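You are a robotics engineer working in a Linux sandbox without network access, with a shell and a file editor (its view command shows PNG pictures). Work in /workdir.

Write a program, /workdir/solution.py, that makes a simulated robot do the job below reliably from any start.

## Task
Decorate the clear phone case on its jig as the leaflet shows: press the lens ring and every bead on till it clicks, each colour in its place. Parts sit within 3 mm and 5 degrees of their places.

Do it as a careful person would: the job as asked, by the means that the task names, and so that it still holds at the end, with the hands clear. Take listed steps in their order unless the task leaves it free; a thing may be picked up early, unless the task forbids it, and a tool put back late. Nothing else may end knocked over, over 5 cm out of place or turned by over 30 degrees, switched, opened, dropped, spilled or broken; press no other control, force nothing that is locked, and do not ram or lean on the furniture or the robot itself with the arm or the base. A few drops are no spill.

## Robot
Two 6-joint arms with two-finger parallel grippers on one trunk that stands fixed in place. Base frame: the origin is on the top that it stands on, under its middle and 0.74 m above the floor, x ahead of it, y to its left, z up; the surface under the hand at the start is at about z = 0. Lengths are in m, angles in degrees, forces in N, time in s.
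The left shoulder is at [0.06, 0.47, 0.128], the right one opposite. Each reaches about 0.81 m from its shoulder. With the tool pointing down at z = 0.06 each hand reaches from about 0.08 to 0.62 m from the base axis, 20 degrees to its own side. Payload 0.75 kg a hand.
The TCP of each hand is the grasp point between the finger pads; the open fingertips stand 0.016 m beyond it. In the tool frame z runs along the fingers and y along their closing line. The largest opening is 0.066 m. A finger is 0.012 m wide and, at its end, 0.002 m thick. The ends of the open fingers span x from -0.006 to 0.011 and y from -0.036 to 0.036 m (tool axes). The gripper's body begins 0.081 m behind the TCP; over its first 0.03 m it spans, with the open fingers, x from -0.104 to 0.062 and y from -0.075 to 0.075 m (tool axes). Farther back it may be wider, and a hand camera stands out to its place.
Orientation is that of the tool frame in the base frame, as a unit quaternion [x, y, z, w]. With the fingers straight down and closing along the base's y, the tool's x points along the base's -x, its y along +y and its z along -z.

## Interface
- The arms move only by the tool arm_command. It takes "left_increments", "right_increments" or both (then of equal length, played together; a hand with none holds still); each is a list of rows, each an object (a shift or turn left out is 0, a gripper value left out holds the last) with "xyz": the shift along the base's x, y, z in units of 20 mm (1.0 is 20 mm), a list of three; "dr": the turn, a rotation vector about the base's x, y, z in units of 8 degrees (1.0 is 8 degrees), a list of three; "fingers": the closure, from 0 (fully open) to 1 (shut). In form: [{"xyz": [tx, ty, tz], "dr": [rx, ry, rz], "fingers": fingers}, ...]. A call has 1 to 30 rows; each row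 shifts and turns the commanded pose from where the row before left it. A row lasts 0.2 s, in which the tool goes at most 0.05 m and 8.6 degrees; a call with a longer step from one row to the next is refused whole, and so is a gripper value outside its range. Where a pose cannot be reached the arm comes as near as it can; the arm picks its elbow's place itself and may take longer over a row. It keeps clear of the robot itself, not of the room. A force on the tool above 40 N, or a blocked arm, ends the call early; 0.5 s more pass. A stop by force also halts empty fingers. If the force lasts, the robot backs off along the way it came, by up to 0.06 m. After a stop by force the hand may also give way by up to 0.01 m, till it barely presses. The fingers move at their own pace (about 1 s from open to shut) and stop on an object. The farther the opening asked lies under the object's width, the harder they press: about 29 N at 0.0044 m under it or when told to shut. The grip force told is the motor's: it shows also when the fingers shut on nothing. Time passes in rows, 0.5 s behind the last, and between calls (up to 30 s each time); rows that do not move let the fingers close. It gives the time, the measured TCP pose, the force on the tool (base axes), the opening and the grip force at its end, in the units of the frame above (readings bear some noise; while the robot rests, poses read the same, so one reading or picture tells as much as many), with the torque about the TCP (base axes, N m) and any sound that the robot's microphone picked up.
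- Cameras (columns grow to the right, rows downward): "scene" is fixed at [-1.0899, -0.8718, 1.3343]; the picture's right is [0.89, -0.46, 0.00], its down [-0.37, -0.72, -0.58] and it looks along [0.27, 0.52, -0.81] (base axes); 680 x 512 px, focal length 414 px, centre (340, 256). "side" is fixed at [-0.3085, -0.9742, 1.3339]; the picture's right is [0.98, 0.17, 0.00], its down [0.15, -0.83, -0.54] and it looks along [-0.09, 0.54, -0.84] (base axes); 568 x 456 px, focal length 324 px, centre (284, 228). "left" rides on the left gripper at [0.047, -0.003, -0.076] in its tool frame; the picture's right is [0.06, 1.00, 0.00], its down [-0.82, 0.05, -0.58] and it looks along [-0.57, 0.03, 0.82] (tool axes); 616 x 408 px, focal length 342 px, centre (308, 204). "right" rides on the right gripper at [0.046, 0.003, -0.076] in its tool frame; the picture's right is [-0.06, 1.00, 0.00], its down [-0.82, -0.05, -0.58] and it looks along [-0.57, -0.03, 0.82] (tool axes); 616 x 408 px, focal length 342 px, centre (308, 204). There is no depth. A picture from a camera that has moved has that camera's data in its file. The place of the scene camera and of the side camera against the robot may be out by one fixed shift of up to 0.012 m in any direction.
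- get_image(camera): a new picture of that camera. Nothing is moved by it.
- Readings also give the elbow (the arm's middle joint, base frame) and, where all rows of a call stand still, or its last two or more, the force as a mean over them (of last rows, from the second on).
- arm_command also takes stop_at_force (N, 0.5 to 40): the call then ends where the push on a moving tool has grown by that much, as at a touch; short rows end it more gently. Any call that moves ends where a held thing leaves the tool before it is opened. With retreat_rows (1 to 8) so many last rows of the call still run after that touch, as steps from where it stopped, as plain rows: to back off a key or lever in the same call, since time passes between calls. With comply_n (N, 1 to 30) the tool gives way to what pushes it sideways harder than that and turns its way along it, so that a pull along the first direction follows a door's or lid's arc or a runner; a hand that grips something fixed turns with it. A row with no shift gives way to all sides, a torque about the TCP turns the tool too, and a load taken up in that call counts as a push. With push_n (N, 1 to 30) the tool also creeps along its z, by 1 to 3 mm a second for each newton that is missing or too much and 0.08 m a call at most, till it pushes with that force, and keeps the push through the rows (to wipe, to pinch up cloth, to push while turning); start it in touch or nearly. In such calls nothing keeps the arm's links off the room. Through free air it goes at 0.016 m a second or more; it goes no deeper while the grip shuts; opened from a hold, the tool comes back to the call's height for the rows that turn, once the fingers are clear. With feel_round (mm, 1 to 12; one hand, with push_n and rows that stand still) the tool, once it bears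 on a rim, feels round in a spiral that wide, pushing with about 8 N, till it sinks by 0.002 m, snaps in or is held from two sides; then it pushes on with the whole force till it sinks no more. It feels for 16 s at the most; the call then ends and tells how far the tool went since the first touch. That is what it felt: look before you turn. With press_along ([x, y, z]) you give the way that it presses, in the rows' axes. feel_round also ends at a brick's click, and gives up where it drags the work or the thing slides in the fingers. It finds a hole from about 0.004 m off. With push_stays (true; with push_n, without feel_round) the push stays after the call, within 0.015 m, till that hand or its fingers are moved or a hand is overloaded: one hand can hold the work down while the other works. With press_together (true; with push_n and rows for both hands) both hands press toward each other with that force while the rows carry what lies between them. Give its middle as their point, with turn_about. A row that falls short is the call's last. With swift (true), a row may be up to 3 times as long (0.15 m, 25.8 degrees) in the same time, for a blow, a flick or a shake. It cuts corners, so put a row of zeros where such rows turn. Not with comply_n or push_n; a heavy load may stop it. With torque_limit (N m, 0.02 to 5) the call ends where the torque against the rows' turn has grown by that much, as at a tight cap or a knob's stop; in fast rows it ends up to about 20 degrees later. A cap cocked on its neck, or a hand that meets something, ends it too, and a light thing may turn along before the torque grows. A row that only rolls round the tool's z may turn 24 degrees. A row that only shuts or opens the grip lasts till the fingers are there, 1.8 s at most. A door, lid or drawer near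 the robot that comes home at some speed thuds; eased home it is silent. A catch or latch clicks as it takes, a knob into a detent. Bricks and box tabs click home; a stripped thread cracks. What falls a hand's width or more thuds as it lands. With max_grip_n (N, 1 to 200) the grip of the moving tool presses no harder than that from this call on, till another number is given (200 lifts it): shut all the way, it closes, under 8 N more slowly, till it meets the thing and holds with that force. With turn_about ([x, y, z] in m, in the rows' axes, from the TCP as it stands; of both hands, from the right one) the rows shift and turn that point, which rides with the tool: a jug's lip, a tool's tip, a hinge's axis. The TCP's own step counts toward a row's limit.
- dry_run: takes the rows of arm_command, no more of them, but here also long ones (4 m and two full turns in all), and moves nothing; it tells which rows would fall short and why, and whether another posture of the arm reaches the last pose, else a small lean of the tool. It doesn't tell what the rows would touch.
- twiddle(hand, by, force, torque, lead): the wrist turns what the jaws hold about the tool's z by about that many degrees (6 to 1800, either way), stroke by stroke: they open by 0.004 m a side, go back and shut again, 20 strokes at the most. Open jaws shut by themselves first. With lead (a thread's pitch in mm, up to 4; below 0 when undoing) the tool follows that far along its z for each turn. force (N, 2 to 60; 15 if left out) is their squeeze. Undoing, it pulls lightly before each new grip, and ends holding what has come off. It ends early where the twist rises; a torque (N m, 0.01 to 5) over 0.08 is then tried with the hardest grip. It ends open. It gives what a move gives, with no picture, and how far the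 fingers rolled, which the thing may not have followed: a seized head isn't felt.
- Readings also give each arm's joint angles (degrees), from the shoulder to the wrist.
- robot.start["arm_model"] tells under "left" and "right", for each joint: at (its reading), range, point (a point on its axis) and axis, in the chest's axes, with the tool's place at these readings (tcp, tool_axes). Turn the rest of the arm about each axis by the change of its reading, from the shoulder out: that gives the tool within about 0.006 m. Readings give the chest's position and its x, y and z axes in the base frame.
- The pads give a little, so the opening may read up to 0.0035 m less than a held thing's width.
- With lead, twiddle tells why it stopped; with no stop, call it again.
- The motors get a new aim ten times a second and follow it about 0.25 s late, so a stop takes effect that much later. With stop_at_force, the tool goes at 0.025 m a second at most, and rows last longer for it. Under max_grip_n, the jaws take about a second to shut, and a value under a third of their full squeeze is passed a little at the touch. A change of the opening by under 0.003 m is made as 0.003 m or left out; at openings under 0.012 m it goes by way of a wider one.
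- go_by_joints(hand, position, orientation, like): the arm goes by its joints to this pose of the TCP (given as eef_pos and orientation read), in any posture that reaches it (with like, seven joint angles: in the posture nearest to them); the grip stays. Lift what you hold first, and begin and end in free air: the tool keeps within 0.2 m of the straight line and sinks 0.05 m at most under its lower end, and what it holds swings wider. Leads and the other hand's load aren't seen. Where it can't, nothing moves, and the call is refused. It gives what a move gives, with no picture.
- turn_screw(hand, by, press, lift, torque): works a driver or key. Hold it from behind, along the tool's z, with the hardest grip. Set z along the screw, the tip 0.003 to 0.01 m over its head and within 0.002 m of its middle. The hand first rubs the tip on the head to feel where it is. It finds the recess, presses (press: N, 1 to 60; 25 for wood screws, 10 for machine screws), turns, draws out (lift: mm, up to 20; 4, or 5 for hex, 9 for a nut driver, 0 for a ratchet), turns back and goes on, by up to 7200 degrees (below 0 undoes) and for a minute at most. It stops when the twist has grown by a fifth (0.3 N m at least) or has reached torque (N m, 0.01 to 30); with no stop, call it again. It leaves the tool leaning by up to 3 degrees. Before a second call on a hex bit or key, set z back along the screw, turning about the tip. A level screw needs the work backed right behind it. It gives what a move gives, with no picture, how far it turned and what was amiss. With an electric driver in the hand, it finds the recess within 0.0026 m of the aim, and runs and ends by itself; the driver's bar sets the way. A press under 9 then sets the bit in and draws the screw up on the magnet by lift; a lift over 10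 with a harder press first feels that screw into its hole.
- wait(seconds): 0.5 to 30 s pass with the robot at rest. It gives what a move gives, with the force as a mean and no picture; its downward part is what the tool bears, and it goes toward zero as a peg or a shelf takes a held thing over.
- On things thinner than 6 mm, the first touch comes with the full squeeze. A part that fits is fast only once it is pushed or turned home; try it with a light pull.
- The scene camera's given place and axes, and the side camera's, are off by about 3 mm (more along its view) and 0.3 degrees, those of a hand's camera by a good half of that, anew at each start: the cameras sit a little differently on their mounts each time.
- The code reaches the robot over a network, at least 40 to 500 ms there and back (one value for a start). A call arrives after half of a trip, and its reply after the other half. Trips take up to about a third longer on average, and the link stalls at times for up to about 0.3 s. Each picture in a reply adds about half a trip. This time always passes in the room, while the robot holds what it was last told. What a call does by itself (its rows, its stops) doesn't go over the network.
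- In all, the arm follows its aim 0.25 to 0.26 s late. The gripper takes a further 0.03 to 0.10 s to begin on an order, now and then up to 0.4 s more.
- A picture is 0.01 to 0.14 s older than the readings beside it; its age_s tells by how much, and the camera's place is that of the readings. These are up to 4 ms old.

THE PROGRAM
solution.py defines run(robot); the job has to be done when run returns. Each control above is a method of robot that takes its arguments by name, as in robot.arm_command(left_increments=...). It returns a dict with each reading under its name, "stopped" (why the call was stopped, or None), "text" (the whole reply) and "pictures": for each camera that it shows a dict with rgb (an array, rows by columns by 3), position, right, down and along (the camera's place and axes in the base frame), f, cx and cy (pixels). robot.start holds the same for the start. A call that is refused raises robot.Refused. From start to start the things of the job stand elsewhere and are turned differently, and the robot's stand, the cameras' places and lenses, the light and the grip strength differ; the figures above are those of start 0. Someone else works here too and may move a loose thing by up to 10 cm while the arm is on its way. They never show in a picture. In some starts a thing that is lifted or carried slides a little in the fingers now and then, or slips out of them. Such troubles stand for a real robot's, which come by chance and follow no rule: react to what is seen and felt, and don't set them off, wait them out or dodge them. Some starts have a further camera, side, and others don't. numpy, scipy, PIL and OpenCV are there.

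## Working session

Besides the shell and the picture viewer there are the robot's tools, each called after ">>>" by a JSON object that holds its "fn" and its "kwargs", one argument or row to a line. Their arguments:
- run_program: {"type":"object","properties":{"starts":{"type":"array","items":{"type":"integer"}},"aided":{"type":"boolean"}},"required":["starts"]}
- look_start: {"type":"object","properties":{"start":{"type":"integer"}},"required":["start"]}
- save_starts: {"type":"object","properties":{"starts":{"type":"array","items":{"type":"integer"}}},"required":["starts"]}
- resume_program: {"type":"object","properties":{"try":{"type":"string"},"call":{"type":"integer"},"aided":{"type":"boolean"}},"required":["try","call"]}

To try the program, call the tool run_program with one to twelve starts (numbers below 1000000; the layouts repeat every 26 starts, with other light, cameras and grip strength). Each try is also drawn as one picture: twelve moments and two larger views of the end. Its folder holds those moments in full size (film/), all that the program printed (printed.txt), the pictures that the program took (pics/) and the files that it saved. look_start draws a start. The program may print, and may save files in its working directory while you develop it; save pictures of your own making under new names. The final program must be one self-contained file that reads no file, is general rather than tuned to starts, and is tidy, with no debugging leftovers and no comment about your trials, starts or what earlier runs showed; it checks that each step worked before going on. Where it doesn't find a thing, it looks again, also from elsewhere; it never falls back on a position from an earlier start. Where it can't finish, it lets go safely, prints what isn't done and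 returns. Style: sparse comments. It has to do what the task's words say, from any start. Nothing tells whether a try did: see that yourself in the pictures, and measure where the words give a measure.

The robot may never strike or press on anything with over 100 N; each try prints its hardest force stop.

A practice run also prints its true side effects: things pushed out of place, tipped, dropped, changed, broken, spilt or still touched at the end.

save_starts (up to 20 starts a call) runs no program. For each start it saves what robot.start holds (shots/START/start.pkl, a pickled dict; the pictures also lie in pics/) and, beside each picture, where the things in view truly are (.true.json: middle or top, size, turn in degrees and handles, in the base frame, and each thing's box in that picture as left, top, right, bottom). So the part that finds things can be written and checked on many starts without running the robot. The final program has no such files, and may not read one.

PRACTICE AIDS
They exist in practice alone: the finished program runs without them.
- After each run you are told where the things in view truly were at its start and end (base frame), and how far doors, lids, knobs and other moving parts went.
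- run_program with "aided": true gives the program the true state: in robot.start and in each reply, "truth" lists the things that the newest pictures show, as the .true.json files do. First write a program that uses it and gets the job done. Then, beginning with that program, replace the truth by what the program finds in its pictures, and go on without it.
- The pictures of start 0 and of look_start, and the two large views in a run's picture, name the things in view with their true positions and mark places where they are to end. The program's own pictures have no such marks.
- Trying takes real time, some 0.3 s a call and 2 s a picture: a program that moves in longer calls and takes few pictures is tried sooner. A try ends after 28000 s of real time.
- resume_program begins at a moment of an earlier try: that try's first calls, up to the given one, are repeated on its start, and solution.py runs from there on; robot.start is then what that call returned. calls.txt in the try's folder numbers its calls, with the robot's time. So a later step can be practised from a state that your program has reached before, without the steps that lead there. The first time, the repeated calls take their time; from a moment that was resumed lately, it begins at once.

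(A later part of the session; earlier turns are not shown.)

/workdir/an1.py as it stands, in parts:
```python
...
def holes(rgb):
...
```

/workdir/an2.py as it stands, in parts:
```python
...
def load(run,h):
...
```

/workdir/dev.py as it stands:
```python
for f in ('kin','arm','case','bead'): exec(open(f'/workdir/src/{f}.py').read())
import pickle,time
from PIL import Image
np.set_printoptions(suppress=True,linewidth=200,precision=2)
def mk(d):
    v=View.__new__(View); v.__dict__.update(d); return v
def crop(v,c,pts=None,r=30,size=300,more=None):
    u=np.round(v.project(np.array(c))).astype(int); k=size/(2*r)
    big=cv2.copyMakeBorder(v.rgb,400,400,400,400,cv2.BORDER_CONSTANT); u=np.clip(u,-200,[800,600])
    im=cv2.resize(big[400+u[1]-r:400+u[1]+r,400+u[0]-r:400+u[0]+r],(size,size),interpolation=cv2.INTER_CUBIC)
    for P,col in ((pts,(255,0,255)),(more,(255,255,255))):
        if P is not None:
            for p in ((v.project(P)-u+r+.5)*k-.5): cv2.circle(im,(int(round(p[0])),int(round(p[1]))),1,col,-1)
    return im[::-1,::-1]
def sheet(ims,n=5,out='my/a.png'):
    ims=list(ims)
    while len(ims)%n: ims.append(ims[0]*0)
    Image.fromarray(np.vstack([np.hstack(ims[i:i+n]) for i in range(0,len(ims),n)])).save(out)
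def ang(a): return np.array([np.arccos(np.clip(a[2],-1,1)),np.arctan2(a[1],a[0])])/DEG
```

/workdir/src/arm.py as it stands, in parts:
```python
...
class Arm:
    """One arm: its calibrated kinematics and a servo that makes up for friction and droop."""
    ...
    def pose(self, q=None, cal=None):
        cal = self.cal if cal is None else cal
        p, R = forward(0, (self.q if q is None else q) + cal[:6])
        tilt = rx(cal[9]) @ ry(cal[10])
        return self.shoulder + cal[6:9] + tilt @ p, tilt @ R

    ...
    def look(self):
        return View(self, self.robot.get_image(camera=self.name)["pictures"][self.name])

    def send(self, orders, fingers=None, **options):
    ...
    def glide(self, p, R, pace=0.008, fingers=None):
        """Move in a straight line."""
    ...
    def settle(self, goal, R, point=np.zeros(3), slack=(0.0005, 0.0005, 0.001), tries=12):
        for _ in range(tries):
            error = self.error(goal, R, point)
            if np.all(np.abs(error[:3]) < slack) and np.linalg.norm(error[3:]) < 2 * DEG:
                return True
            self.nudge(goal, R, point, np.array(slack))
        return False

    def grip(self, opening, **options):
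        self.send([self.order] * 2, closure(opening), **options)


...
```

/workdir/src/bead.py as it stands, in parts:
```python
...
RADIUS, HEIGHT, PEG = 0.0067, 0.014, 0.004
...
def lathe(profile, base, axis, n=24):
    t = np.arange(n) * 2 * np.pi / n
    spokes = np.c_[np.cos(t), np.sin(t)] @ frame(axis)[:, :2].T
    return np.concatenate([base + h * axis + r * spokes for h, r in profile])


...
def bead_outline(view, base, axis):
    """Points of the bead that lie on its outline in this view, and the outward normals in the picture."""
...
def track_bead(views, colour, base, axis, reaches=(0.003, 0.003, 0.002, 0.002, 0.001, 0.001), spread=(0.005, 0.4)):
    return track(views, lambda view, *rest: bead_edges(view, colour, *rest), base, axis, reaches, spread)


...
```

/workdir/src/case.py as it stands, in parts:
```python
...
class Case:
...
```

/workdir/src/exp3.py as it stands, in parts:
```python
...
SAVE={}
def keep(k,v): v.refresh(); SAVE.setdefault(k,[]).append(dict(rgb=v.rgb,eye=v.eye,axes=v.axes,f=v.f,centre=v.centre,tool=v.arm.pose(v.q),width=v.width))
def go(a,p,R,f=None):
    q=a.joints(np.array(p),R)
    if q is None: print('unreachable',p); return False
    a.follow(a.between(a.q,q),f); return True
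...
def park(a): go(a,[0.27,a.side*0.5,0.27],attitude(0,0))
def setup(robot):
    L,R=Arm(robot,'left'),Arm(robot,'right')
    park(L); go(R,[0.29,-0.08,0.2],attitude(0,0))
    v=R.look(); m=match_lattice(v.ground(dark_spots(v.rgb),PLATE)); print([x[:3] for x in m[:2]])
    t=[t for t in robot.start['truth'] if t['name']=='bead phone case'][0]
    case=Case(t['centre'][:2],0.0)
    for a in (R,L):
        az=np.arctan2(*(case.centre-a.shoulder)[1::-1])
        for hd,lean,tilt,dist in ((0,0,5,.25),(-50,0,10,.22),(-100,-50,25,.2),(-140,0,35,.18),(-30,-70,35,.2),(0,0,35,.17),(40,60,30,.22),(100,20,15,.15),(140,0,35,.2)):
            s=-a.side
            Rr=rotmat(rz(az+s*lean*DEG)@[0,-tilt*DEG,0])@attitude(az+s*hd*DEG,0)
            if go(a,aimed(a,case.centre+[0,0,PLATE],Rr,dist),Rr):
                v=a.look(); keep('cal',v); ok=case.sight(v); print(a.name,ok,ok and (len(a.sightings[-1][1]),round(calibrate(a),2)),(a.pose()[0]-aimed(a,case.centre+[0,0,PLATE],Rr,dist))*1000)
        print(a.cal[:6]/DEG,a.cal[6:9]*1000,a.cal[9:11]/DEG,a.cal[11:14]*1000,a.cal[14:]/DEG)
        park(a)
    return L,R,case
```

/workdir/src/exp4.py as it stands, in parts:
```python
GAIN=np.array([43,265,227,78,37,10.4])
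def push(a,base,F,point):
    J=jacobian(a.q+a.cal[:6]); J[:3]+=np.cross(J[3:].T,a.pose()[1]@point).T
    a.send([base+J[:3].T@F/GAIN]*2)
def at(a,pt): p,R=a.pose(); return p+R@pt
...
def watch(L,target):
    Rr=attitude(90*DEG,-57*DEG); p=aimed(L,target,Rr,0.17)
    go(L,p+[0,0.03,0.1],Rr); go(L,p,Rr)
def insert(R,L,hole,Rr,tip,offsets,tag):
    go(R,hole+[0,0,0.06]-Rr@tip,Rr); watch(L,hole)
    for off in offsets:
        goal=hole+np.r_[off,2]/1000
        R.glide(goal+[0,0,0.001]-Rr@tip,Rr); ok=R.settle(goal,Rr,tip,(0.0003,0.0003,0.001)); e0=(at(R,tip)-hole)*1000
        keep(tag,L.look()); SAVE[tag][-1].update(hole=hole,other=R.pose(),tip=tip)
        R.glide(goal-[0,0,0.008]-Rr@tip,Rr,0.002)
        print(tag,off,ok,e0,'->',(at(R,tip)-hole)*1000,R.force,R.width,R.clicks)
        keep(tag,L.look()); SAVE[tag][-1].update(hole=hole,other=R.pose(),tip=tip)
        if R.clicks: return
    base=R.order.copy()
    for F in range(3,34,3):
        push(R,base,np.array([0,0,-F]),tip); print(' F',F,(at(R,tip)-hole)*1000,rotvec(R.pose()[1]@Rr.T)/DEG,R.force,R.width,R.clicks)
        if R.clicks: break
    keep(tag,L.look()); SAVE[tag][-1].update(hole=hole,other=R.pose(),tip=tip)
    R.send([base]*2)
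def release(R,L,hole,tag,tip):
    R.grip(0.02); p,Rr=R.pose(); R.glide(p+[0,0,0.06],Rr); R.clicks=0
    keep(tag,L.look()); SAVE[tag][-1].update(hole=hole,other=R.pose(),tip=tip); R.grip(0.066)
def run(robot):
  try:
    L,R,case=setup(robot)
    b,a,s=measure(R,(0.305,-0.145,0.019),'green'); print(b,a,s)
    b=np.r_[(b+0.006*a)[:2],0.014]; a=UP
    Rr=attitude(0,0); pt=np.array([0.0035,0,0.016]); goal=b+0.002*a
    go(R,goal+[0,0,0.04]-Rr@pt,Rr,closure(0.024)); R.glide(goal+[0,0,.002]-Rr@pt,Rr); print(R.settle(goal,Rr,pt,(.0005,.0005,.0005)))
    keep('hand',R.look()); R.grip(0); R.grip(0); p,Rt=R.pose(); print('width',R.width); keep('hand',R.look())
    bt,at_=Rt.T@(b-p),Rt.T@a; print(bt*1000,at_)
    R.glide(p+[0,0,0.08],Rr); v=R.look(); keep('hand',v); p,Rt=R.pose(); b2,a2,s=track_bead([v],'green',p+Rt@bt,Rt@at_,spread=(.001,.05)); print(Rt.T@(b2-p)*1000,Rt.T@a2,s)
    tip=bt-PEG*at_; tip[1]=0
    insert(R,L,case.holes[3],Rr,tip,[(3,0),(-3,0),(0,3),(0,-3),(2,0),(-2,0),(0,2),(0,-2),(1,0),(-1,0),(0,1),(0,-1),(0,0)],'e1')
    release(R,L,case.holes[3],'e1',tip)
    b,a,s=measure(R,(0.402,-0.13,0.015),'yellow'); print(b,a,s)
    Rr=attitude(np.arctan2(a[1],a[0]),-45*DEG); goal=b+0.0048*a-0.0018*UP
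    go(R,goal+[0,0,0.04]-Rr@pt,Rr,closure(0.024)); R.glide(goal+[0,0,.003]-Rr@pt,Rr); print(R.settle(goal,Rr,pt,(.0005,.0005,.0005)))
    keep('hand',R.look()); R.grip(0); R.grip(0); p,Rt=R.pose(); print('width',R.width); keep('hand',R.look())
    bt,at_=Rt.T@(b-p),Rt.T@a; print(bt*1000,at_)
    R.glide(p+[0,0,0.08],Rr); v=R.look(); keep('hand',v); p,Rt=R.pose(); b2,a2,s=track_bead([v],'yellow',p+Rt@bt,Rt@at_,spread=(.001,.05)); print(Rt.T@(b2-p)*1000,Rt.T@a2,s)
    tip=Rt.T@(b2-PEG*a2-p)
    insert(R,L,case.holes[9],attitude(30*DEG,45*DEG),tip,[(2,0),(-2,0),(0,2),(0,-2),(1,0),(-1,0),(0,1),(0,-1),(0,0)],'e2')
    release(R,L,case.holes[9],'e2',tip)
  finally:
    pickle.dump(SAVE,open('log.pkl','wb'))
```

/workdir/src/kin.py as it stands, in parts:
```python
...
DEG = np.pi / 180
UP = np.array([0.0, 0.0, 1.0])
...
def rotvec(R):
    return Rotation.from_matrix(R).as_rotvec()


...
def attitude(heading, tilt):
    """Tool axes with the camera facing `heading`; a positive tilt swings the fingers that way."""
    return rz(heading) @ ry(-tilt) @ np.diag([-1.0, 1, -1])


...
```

View /workdir/my/a.png

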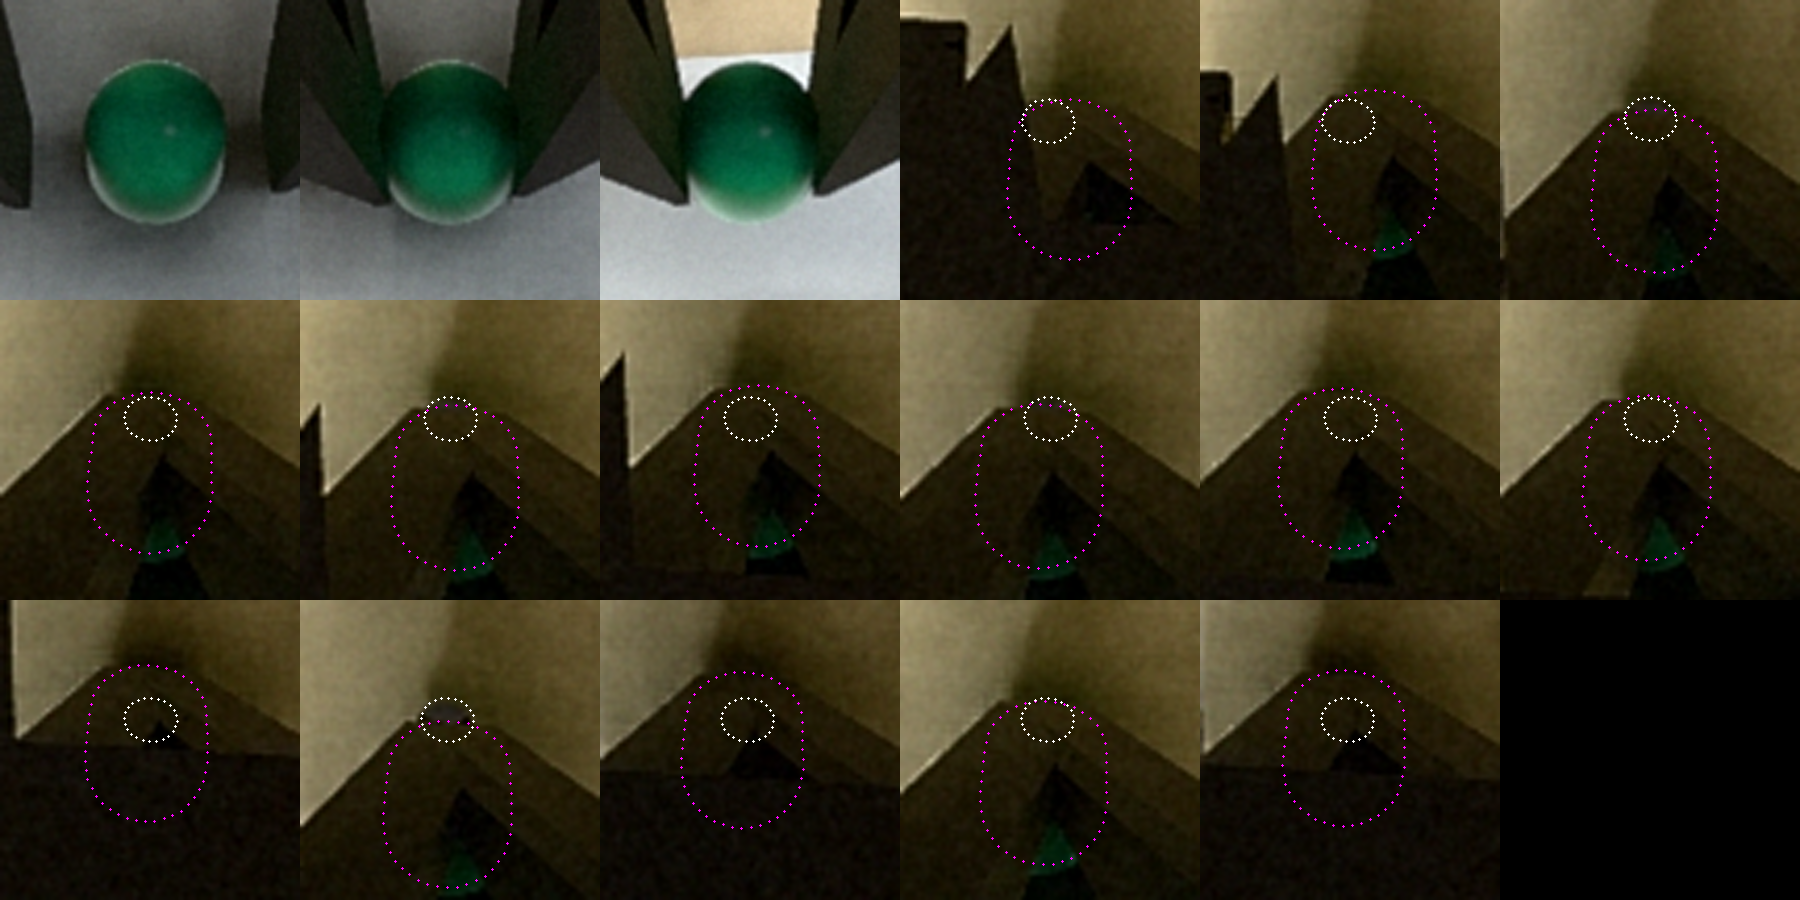

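```bash
cd /workdir && python - <<'E'
s=open('src/exp3.py').read()
s=s.replace("""    park(L); go(R""","""    import os
    key='/workdir/my/cal_%d.pkl'%int(abs(sum(robot.start['left_eef_pos'])+3*sum(robot.start['right_eef_pos'])+robot.start['pictures']['left']['f'])*1e4)
    if os.path.exists(key):
        L.cal,R.cal,c=pickle.load(open(key,'rb')); park(L); park(R); return L,R,Case(c,0.0)
    park(L); go(R""",1).replace("    return L,R,case","    pickle.dump((L.cal,R.cal,case.centre[:2]),open(key,'wb'))\n    return L,R,case")
s+='''
_read=Arm.read
SEEN=set()
def read(self,reply):
    _read(self,reply)
    import re
    t=re.sub(r'-?[0-9.]+','#',reply['text'])
    for line in t.split('\\n'):
        if line not in SEEN or 'lick' in line or 'ound' in line:
            if len(SEEN)>0 and reply['clock']>6: print('TEXT',reply['clock'],line[:300])
            SEEN.add(line)
Arm.read=read
'''
open('src/exp3.py','w').write(s)
s=open('src/exp4.py').read()
s=s.replace("attitude(90*DEG,-57*DEG)","attitude(-90*DEG,55*DEG)").replace("range(3,34,3)","range(3,22,3)")
s=s.replace("insert(R,L,case.holes[3],Rr,tip,[(3,0),(-3,0),(0,3),(0,-3),(2,0),(-2,0),(0,2),(0,-2),(1,0),(-1,0),(0,1),(0,-1),(0,0)],'e1')","insert(R,L,case.holes[5],attitude(90*DEG,0),tip,[(0,0)]*3,'e1')")
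s=s.replace("case.holes[3]","case.holes[5]").replace("case.holes[9],attitude(30*DEG,45*DEG),tip,[(2,0),(-2,0),(0,2),(0,-2),(1,0),(-1,0),(0,1),(0,-1),(0,0)]","case.holes[11],attitude(90*DEG,45*DEG),tip,[(0,0),(1,0),(-1,0),(0,1),(0,-1),(0,0)]").replace("case.holes[9]","case.holes[11]")
s=s.replace("        if R.clicks: return\n","        if (at(R,tip)-hole)[2]<-0.002: break\n")
s=s.replace("""tip=tip); R.grip(0.066)""","""tip=tip); R.grip(0)
    Rr=attitude(90*DEG,0); pt=np.array([0.0035,0,0.016]); goal=hole+[0,0,0.018]
    go(R,goal+[0,0,0.02]-Rr@pt,Rr); R.glide(goal+[0,0,.002]-Rr@pt,Rr); R.settle(goal,Rr,pt); R.glide(goal-[0,0,.005]-Rr@pt,Rr,0.002)
    base=R.order.copy()
    for F in range(0,28,3):
        push(R,base,np.array([0,0,-F]),pt); print(' P',F,(at(R,pt)-hole)*1000,rotvec(R.pose()[1]@Rr.T)/DEG,R.force,R.width,R.clicks)
        if F in (0,12,27): keep(tag,L.look()); SAVE[tag][-1].update(hole=hole,other=R.pose(),tip=pt+[0,0,.018])
    R.send([base]*2); R.glide(goal+[0,0,.03]-Rr@pt,Rr)
    keep(tag,L.look()); SAVE[tag][-1].update(hole=hole,other=R.pose(),tip=tip)
    R.grip(0.066)""")
open('src/exp4.py','w').write(s)
E
cat src/kin.py src/arm.py src/case.py src/bead.py src/exp3.py src/exp4.py > solution.py; chmod 777 my
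```

```text
(no output)
```

>>> {"fn": "run_program", "kwargs": {
  "starts": [1],
  "aided": true
}}

```text
start 1: the program crashed; ended at 332 s after 247 calls; force stops 1, the hardest at 41 N; side effects: none; picture: runs/011_start1/film.png
truly, at the start (base frame, m): lens ring middle [0.433, -0.179, 0.011], turned -117.0 degrees; yellow bead middle [0.402, -0.13, 0.015], turned 44.0 degrees; green bead middle [0.415, -0.264, 0.007], turned 43.0 degrees; green bead middle [0.305, -0.145, 0.019], turned -90.0 degrees; blue bead middle [0.424, -0.06, 0.007], turned -133.0 degrees; green bead middle [0.383, 0.139, 0.015], turned -116.0 degrees; red bead middle [0.392, 0.202, 0.015], turned 78.0 degrees; green bead middle [0.35, 0.253, 0.019], turned -90.0 degrees; yellow bead middle [0.461, 0.133, 0.007], turned 155.0 degrees; red bead middle [0.311, 0.106, 0.007], turned -174.0 degrees; green bead middle [0.349, 0.29, 0.007], turned 11.0 degrees; right bead board middle [0.328, -0.145, 0.007], turned -90.0 degrees; left bead board middle [0.328, 0.205, 0.007], turned -90.0 degrees; bead phone case middle [0.328, 0.03, 0.029], turned -90.0 degrees; case jig middle [0.328, 0.03, 0.015], turned -90.0 degrees; bead case leaflet middle [0.591, 0.056, 0.133], turned -83.0 degrees
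truly, at the end (base frame, m): lens ring middle [0.434, -0.179, 0.011], turned -117.0 degrees; purple bead middle [0.231, -0.14, 0.015], turned -132.0 degrees; yellow bead middle [0.288, 0.005, 0.041], turned 180.0 degrees; green bead middle [0.415, -0.264, 0.007], turned 43.0 degrees; green bead middle [0.335, 0.005, 0.041], turned 0.0 degrees; yellow bead middle [0.202, -0.204, 0.007], turned -52.0 degrees; bead phone case middle [0.328, 0.03, 0.029], turned -90.0 degrees; case jig middle [0.328, 0.03, 0.015], turned -90.0 degrees; left bead board middle [0.328, 0.205, 0.007], turned -90.0 degrees; right bead board middle [0.328, -0.145, 0.007], turned -90.0 degrees; bead case leaflet middle [0.591, 0.056, 0.133], turned -83.0 degrees
15
True
width 0.0125
[ 8.54 -0.47 17.37] [-0.74  0.   -0.67]
[ 7.98  0.31 17.31] [-0.75 -0.   -0.66] 0.47876721089568847
e2 (0, 0) False [0.21 1.42 3.81] -> [0.04 2.31 0.38] [ 0.  -0.8  7.1] 0.0125 0
e2 (1, 0) True [1.15 0.29 2.51] -> [2.59 2.02 0.56] [-2.4 -3.2  8.3] 0.0125 0
e2 (-1, 0) True [-0.71 -0.05  1.85] -> [ 0.13  0.48 -0.58] [-2.2 -5.2  8.8] 0.0125 0
e2 (0, 1) False [0.43 0.6  1.87] -> [1.76 1.28 0.35] [-1.9 -5.5 10. ] 0.0124 0
e2 (0, -1) True [ 0.06 -1.21  1.87] -> [ 0.67 -0.76  0.21] [-1.4 -1.6  6. ] 0.0124 0
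e2 (0, 0) True [-0.02 -0.25  2.23] -> [-0.06  0.37 -2.88] [-0.9 -2.3  6.7] 0.0124 0
 F 3 [-0.05  0.44 -2.97] [ 0.55  0.   -0.01] [ 0.2 -3.5 10.5] 0.0124 0
 F 6 [ 0.02  0.05 -3.18] [ 0.29  0.29 -0.5 ] [-0.6  0.  13.8] 0.0124 0
 F 9 [ 0.07  0.18 -3.05] [ 0.63 -0.01 -0.19] [ 0.4  1.4 13.3] 0.0124 0
TEXT 306.2 heard: snap
 F 12 [-0.28 -0.25 -4.08] [ 0.29  0.23 -0.35] [-1.4  1.8 16.5] 0.0124 0
 F 15 [-0.33 -0.32 -4.07] [ 0.37  0.43 -0.62] [-1.1  1.7 21.4] 0.0124 0
 F 18 [-0.3 -0.5 -4.3] [ 0.19  0.34 -0.4 ] [-1.3  1.  25.7] 0.0124 0
 F 21 [-0.31 -0.59 -4.39] [ 0.19  0.4  -0.55] [ 0.2  2.1 28.3] 0.0124 0
TEXT 332.3 stops so far: #, the hardest at # N
TEXT 332.3 stopped in row # (right hand): the force on the tool passed its limit at # N (the readings are from after the stop) (hand on the other arm); the commanded pose is now the measured one
Traceback (most recent call last):
  File "solution.py", line 562, in run
    release(R,L,case.holes[11],'e2',tip)
    ~~~~~~~^^^^^^^^^^^^^^^^^^^^^^^^^^^^^
  File "solution.py", line 533, in release
    go(R,goal+[0,0,0.02]-Rr@pt,Rr); R.glide(goal+[0,0,.002]-Rr@pt,Rr); R.settle(goal,Rr,pt); R.glide(goal-[0,0,.005]-Rr@pt,Rr,0.002)
                                                                       ~~~~~~~~^^^^^^^^^^^^
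  File "solution.py", line 254, in settle
    self.nudge(goal, R, point, np.array(slack))
    ~~~~~~~~~~^^^^^^^^^^^^^^^^^^^^^^^^^^^^^^^^^
  File "solution.py", line 246, in nudge
    self.send([aim + self.droop(aim) + self.trim + 0.85 * FRICTION * self.lean])
    ~~~~~~~~~^^^^^^^^^^^^^^^^^^^^^^^^^^^^^^^^^^^^^^^^^^^^^^^^^^^^^^^^^^^^^^^^^^^
  File "solution.py", line 202, in send
    raise Trouble(f"the {self.name} arm stopped short")
<run_path>.Trouble: the right arm stopped short
```

```bash
cd /workdir && sed -n 22,52p runs/011_start1/printed.txt; ls my; cat > z4.py <<'E'
from dev import *
import sys
S=pickle.load(open('runs/011_start1/log.pkl','rb'))
ims=[]
for d in S['hand'][3:]:
    v=mk(d); p,R=d['tool']; ims.append(crop(v,p+R@[.0035,0,.014],r=50))
for k,col in (('e1','green'),('e2','yellow')):
  for d in (S[k] if k=='e1' else S[k][-8:]):
    v=mk(d); p,R=d['other']; b=p+R@d['tip']+PEG*UP
    if b[2]>.05: b=d['hole']
    b2,a2,s=track_bead([v],col,b,UP,spread=(.001,.1)); print((b-d['hole'])*1000,(b2-b)*1000,a2,round(s,2))
    ims.append(crop(v,d['hole']+[0,0,.005],bead_outline(v,b,UP)[0],r=30,more=lathe([(0,.003)],d['hole'],UP)))
sheet(ims[:3]+ims[-15:],6)
E
python z4.py
```

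```text
[ 0.31 -0.14  0.01] [-0.08 -0.05  1.  ] 0.6952308369883018
True
TEXT 106.6 left_mean force: [#, #, #]
TEXT 106.6 right_mean force: [#, #, #]
width 0.0125
[ 3.02  0.08 17.79] [ 0.01 -0.   -1.  ]
[ 2.24  0.75 17.48] [ 0. -0. -1.] 0.21295890667087755
e1 (0, 0) True [ 0.17 -0.27  2.5 ] -> [-0.26 -0.68 -3.8 ] [-5.7 -8.4 -0.1] 0.0125 0
 F 3 [-0.2  -0.55 -4.02] [ 0.15 -0.02  0.  ] [-2.  -4.6 10.2] 0.0125 0
 F 6 [-0.2  -0.55 -4.02] [ 0.15 -0.02  0.  ] [-3.3 -6.3  7. ] 0.0125 0
 F 9 [-0.24 -0.52 -4.13] [ 0.47 -0.18  0.01] [ 2.6  3.2 17.3] 0.0125 0
 F 12 [-0.24 -0.58 -4.12] [ 0.31 -0.18  0.01] [-1.1 -2.9 14.8] 0.0125 0
 F 15 [-0.24 -0.58 -4.12] [ 0.31 -0.18  0.01] [-0.1 -1.5 17.1] 0.0125 0
 F 18 [-0.27 -0.65 -4.13] [ 0.39 -0.1   0.01] [ 3.   2.7 19.5] 0.0125 0
 F 21 [-0.37 -0.65 -5.13] [ 0.39 -0.1   0.01] [ 4.1  7.3 22.9] 0.0125 0
 P 0 [-0.74 -0.78 13.98] [-0.02  0.14 -0.04] [-5.7 -8.6  0.5] 0.0 0
 P 3 [-0.7  -0.72 13.98] [ 0.15 -0.03 -0.04] [-3.7 -6.4  5.4] 0.0 0
 P 6 [-0.7  -0.82 13.98] [ 0.15 -0.02 -0.04] [-1.9 -5.   6.7] 0.0 0
 P 9 [-0.75 -0.82 13.89] [ 0.15 -0.19 -0.04] [-1.8 -3.1 12.5] 0.0 0
 P 12 [-0.75 -0.82 13.89] [ 0.15 -0.19 -0.04] [ 2.1  2.8 13.4] 0.0 0
 P 15 [-0.77 -0.74 13.89] [ 0.07 -0.11 -0.04] [ 2.6  3.3 18. ] 0.0 0
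 P 18 [-0.67 -0.84 13.89] [ 0.07 -0.11 -0.04] [ 3.9  4.5 20.4] 0.0 0
 P 21 [-0.67 -0.84 13.89] [ 0.07 -0.11 -0.04] [-2.4 -4.7 19.4] 0.0 0
 P 24 [-0.67 -0.84 13.89] [ 0.07 -0.11 -0.04] [ 1.3  1.7 22.3] 0.0 0
 P 27 [-0.67 -0.84 13.79] [ 0.07 -0.11 -0.04] [ 4.4  5.8 27.5] 0.0 0
[ 0.4  -0.13  0.02] [ 0.7  -0.72 -0.06] 0.6080491213231415
True
width 0.0125
[ 8.54 -0.47 17.37] [-0.74  0.   -0.67]
[ 7.98  0.31 17.31] [-0.75 -0.   -0.66] 0.47876721089568847
e2 (0, 0) False [0.21 1.42 3.81] -> [0.04 2.31 0.38] [ 0.  -0.8  7.1] 0.0125 0
005_start3.pkl
005_start5.pkl
a.png
b.png
c.png
cal_3436690.pkl
[ 0.17 -0.27  6.5 ] [-0.43 -0.05  0.11] [ 0.   -0.06  1.  ] 0.57
[-0.26 -0.68  0.2 ] [-0.32 -0.06 -0.2 ] [-0.02 -0.04  1.  ] 0.34
[-0.37 -0.65 -1.13] [-0.28 -0.17  0.9 ] [-0.01 -0.01  1.  ] 0.24
[0. 0. 0.] [-0.33 -0.19 -0.04] [-0.02 -0.06  1.  ] 0.64
[-0.78 -0.78 -0.02] [ 0.41 -0.1  -0.19] [-0.   -0.04  1.  ] 0.61
[-0.69 -0.77 -0.11] [ 0.31 -0.1  -0.24] [-0.   -0.04  1.  ] 0.6
[-0.64 -0.82 -0.21] [ 0.24 -0.11 -0.19] [-0.   -0.05  1.  ] 0.61
[0. 0. 0.] [-0.52 -0.17  0.01] [-0.02 -0.05  1.  ] 0.62
[0.43 0.6  5.87] [ 0.04 -0.12 -0.23] [-0.01 -0.05  1.  ] 0.58
[1.76 1.28 4.35] [ 0.02 -0.19 -0.06] [-0.01 -0.06  1.  ] 0.55
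[ 0.06 -1.21  5.87] [ 0.01 -0.09 -0.22] [-0.01 -0.05  1.  ] 0.61
[ 0.67 -0.76  4.21] [ 0.11 -0.02 -0.35] [-0.01 -0.06  1.  ] 0.51
[-0.02 -0.25  6.23] [-0.09 -0.09  0.03] [-0.01 -0.05  1.  ] 0.62
[-0.06  0.37  1.12] [ 0.13 -0.29 -0.06] [-0.04 -0.02  1.  ] 0.44
[-0.31 -0.59 -0.39] [-0.02 -0.29  0.05] [-0.01 -0.03  1.  ] 0.49
[0. 0. 0.] [-0.   -0.11  0.07] [-0.   -0.04  1.  ] 0.62
```

View /workdir/my/a.png

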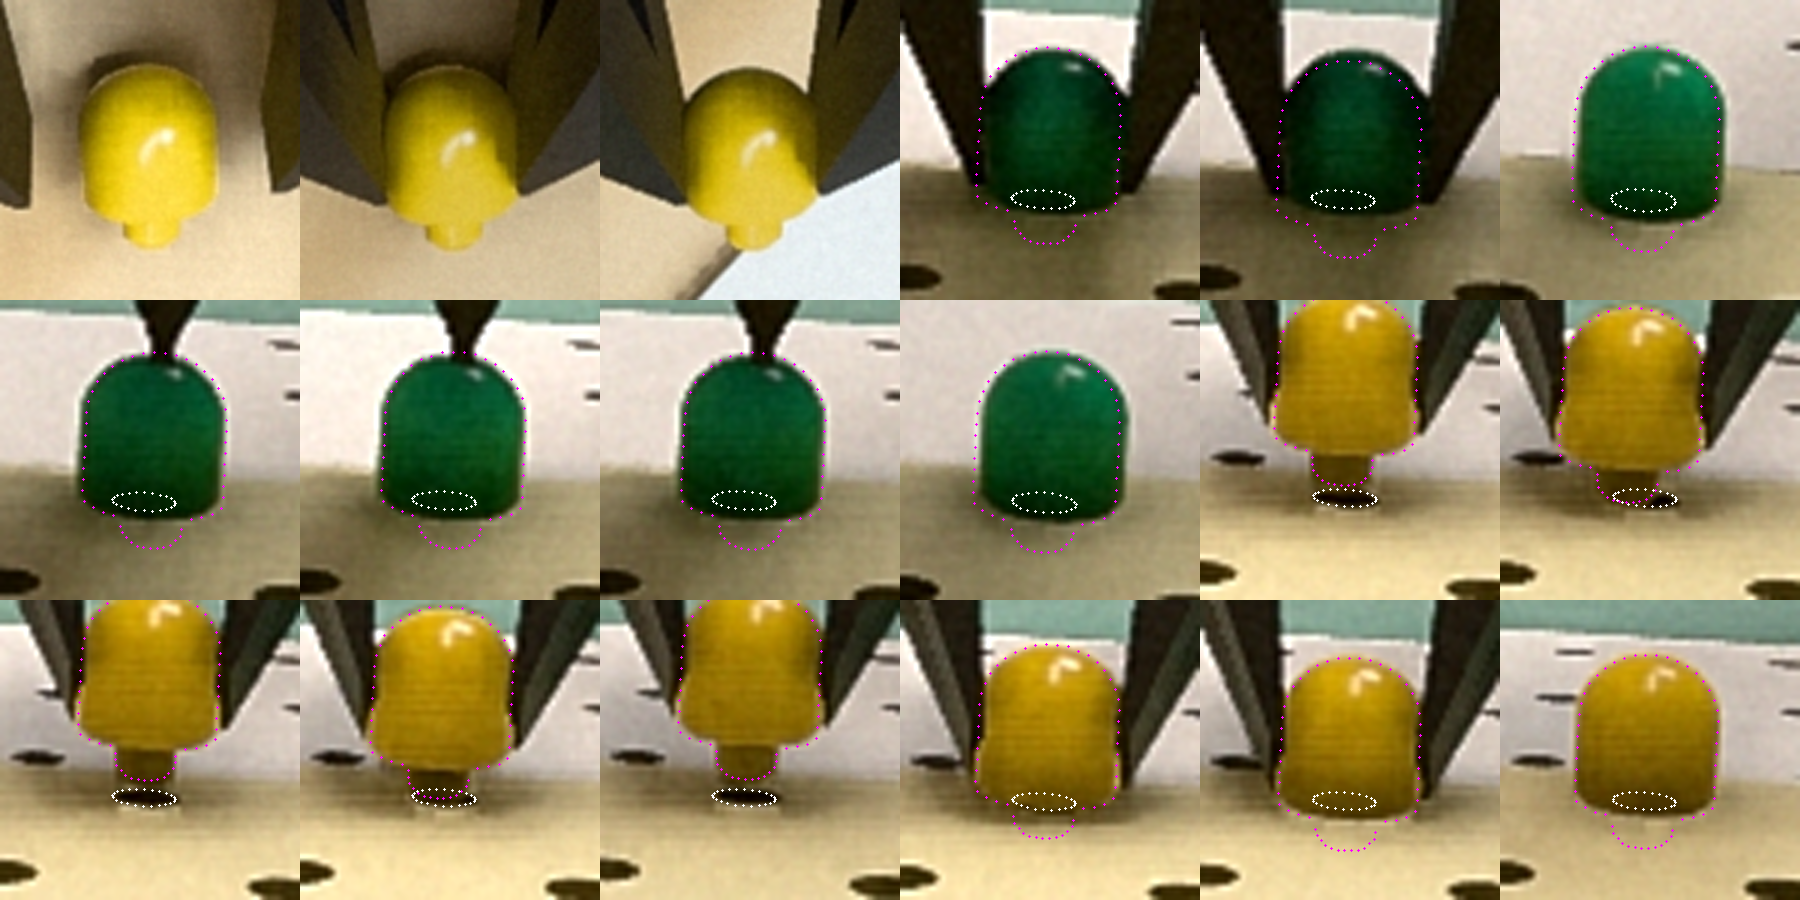

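```bash
cd /workdir
cat src/exp2.py; head -c 5000 runs/008_start1/printed.txt
```

```text
import pickle
LOG=[]
class A:
    def __init__(s,robot,h):
        s.robot,s.h=robot,h
        s.sh=np.array(robot.start['arm_model'][h]['point'][1])+[0,0,0.128]
        s.read(robot.start); s.cp,s.cR=s.p.copy(),s.R.copy()
    def read(s,r):
        s.r=r; s.p=np.array(r[s.h+'_eef_pos']); s.R=Rotation.from_quat(r[s.h+'_orientation']).as_matrix()
    def goq(s,q,f=None,tail=2):
        q0=inverse(s.sh,s.cp,s.cR)
        n=1
        while True:
            P=[forward(s.sh,q0+(q-q0)*k/n) for k in range(n+1)]
            if all(np.linalg.norm(a[0]-b[0])<0.03 and np.linalg.norm(rotvec(b[1]@a[1].T))<8*DEG for a,b in zip(P,P[1:])): break
            n+=1
        rows=[{'xyz':list((b[0]-a[0])/0.02),'dr':list(rotvec(b[1]@a[1].T)/(8*DEG))} for a,b in zip(P,P[1:])]+[{'xyz':[0,0,0]}]*tail
        if f is not None: rows[0]['fingers']=f
        for i in range(0,len(rows),30):
            r=s.robot.arm_command(**{s.h+'_increments':rows[i:i+30]})
            ex=[l for l in r['text'].split('\n') if not l.startswith(('left_','right_','chest','clock','right joints','left joints'))]
            if ex or r['stopped']: print(ex,r['stopped'])
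        s.read(r); s.cp,s.cR=P[-1]
        LOG.append(dict(h=s.h,cp=s.cp,cR=s.cR,r=r,n=n))
    def pic(s):
        LOG[-1]['pic']=s.robot.get_image(camera=s.h)['pictures'][s.h]

def run(robot):
    arms={h:A(robot,h) for h in ('left','right')}
    a=arms['left']; a.goq(inverse(a.sh,np.array([0.3,a.sh[1]*0.9,0.28]),attitude(0,0)))
    a=arms['right']; h='right'
    q=inverse(a.sh,np.array([0.328,-0.05,0.12]),attitude(1.0,0.3)); a.goq(q,1.0); a.goq(q)
    out=[]
    for j,st,n in ((0,.04,22),(1,.08,40),(2,.08,30),(3,.08,22),(4,.08,22)):
        for sg in (1,-1):
            v=[]
            for k in range(n):
                p=a.p; q=q+np.eye(6)[j]*st*sg*DEG; a.goq(q,tail=0); J=jacobian(a.sh,q)[:3,j]
                v.append((a.p-p)@J/(J@J)/DEG)
            out.append('%d %+.2f: '%(j,st*sg)+' '.join('%d'%round(x*100) for x in v))
    print('\n'.join(out))
    pickle.dump(LOG,open('log.pkl','wb'))
[(10, array([0.33, 0.03]), np.float64(-0.024125080789175683)), (10, array([0.3 , 0.03]), np.float64(3.1174675728006176))]
right True (15, np.float64(0.08)) [ 0.07 -4.44  1.71]
right False False [ 1.05 -0.   -0.06]
right True (14, np.float64(0.08)) [ 0.65  6.68 -4.05]
right True (14, np.float64(0.08)) [ 2.02  0.93 -6.67]
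right True (13, np.float64(0.09)) [ 1.32  0.76 -2.02]
right True (15, np.float64(0.09)) [ 0.99  0.41 -3.33]
right True (15, np.float64(0.12)) [ 0.34 -0.08 -1.87]
right True (14, np.float64(0.17)) [ 1.35  0.34 -0.1 ]
right True (15, np.float64(0.17)) [ 1.36  0.97 -2.25]
[ 0.41 -0.56  0.02 -1.16 -0.02 -0.57] [-0.21  1.17 -1.02] [-0.26  0.24] [ 5.26 -1.49 -3.47] [0.05 0.13 0.01]
left True (15, np.float64(0.09)) [ 0.46  3.32 -3.28]
left False False [ 0.44  0.32 -1.51]
left True (14, np.float64(0.07)) [ 0.2   1.01 -3.22]
left True (14, np.float64(0.08)) [ 0.17 -0.41 -1.76]
left True (13, np.float64(0.1)) [ 1.19 -0.48 -0.38]
left True (14, np.float64(0.18)) [ 1.47 -0.5  -1.99]
left True (15, np.float64(0.18)) [-1.03  0.87 -3.38]
left True (13, np.float64(0.2)) [ 0.19 -0.33 -0.81]
left True (14, np.float64(0.2)) [-0.04 -1.4  -0.4 ]
[ 0.4   0.94  0.16 -1.2   0.76  2.19] [3.51 0.89 0.62] [-0.62 -0.68] [ 0.02 -0.12  0.26] [-0.02  0.14  0.01]
0.03 0.03
0.022 0.022
0.018 0.018
0.015 0.015
Traceback (most recent call last):
  File "solution.py", line 394, in run
    o.append('%.1f/%.1f'%(np.hypot(*R.error(p,Rr,np.zeros(3))[:2])*1000,R.error(p,Rr,np.zeros(3))[2]*1000)); R.nudge(p,Rr,np.zeros(3),np.array([.0003,.0003,.001]))
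                                                                                                             ~~~~~~~^^^^^^^^^^^^^^^^^^^^^^^^^^^^^^^^^^^^^^^^^^^^^^^
  File "solution.py", line 239, in nudge
    J = jacobian(0, self.q + self.cal[:6])
  File "solution.py", line 77, in jacobian
    pivots = np.array([shoulder, shoulder, elbow, wrist, wrist, wrist])
ValueError: setting an array element with a sequence. The requested array has an inhomogeneous shape after 1 dimensions. The detected shape was (6,) + inhomogeneous part.
```

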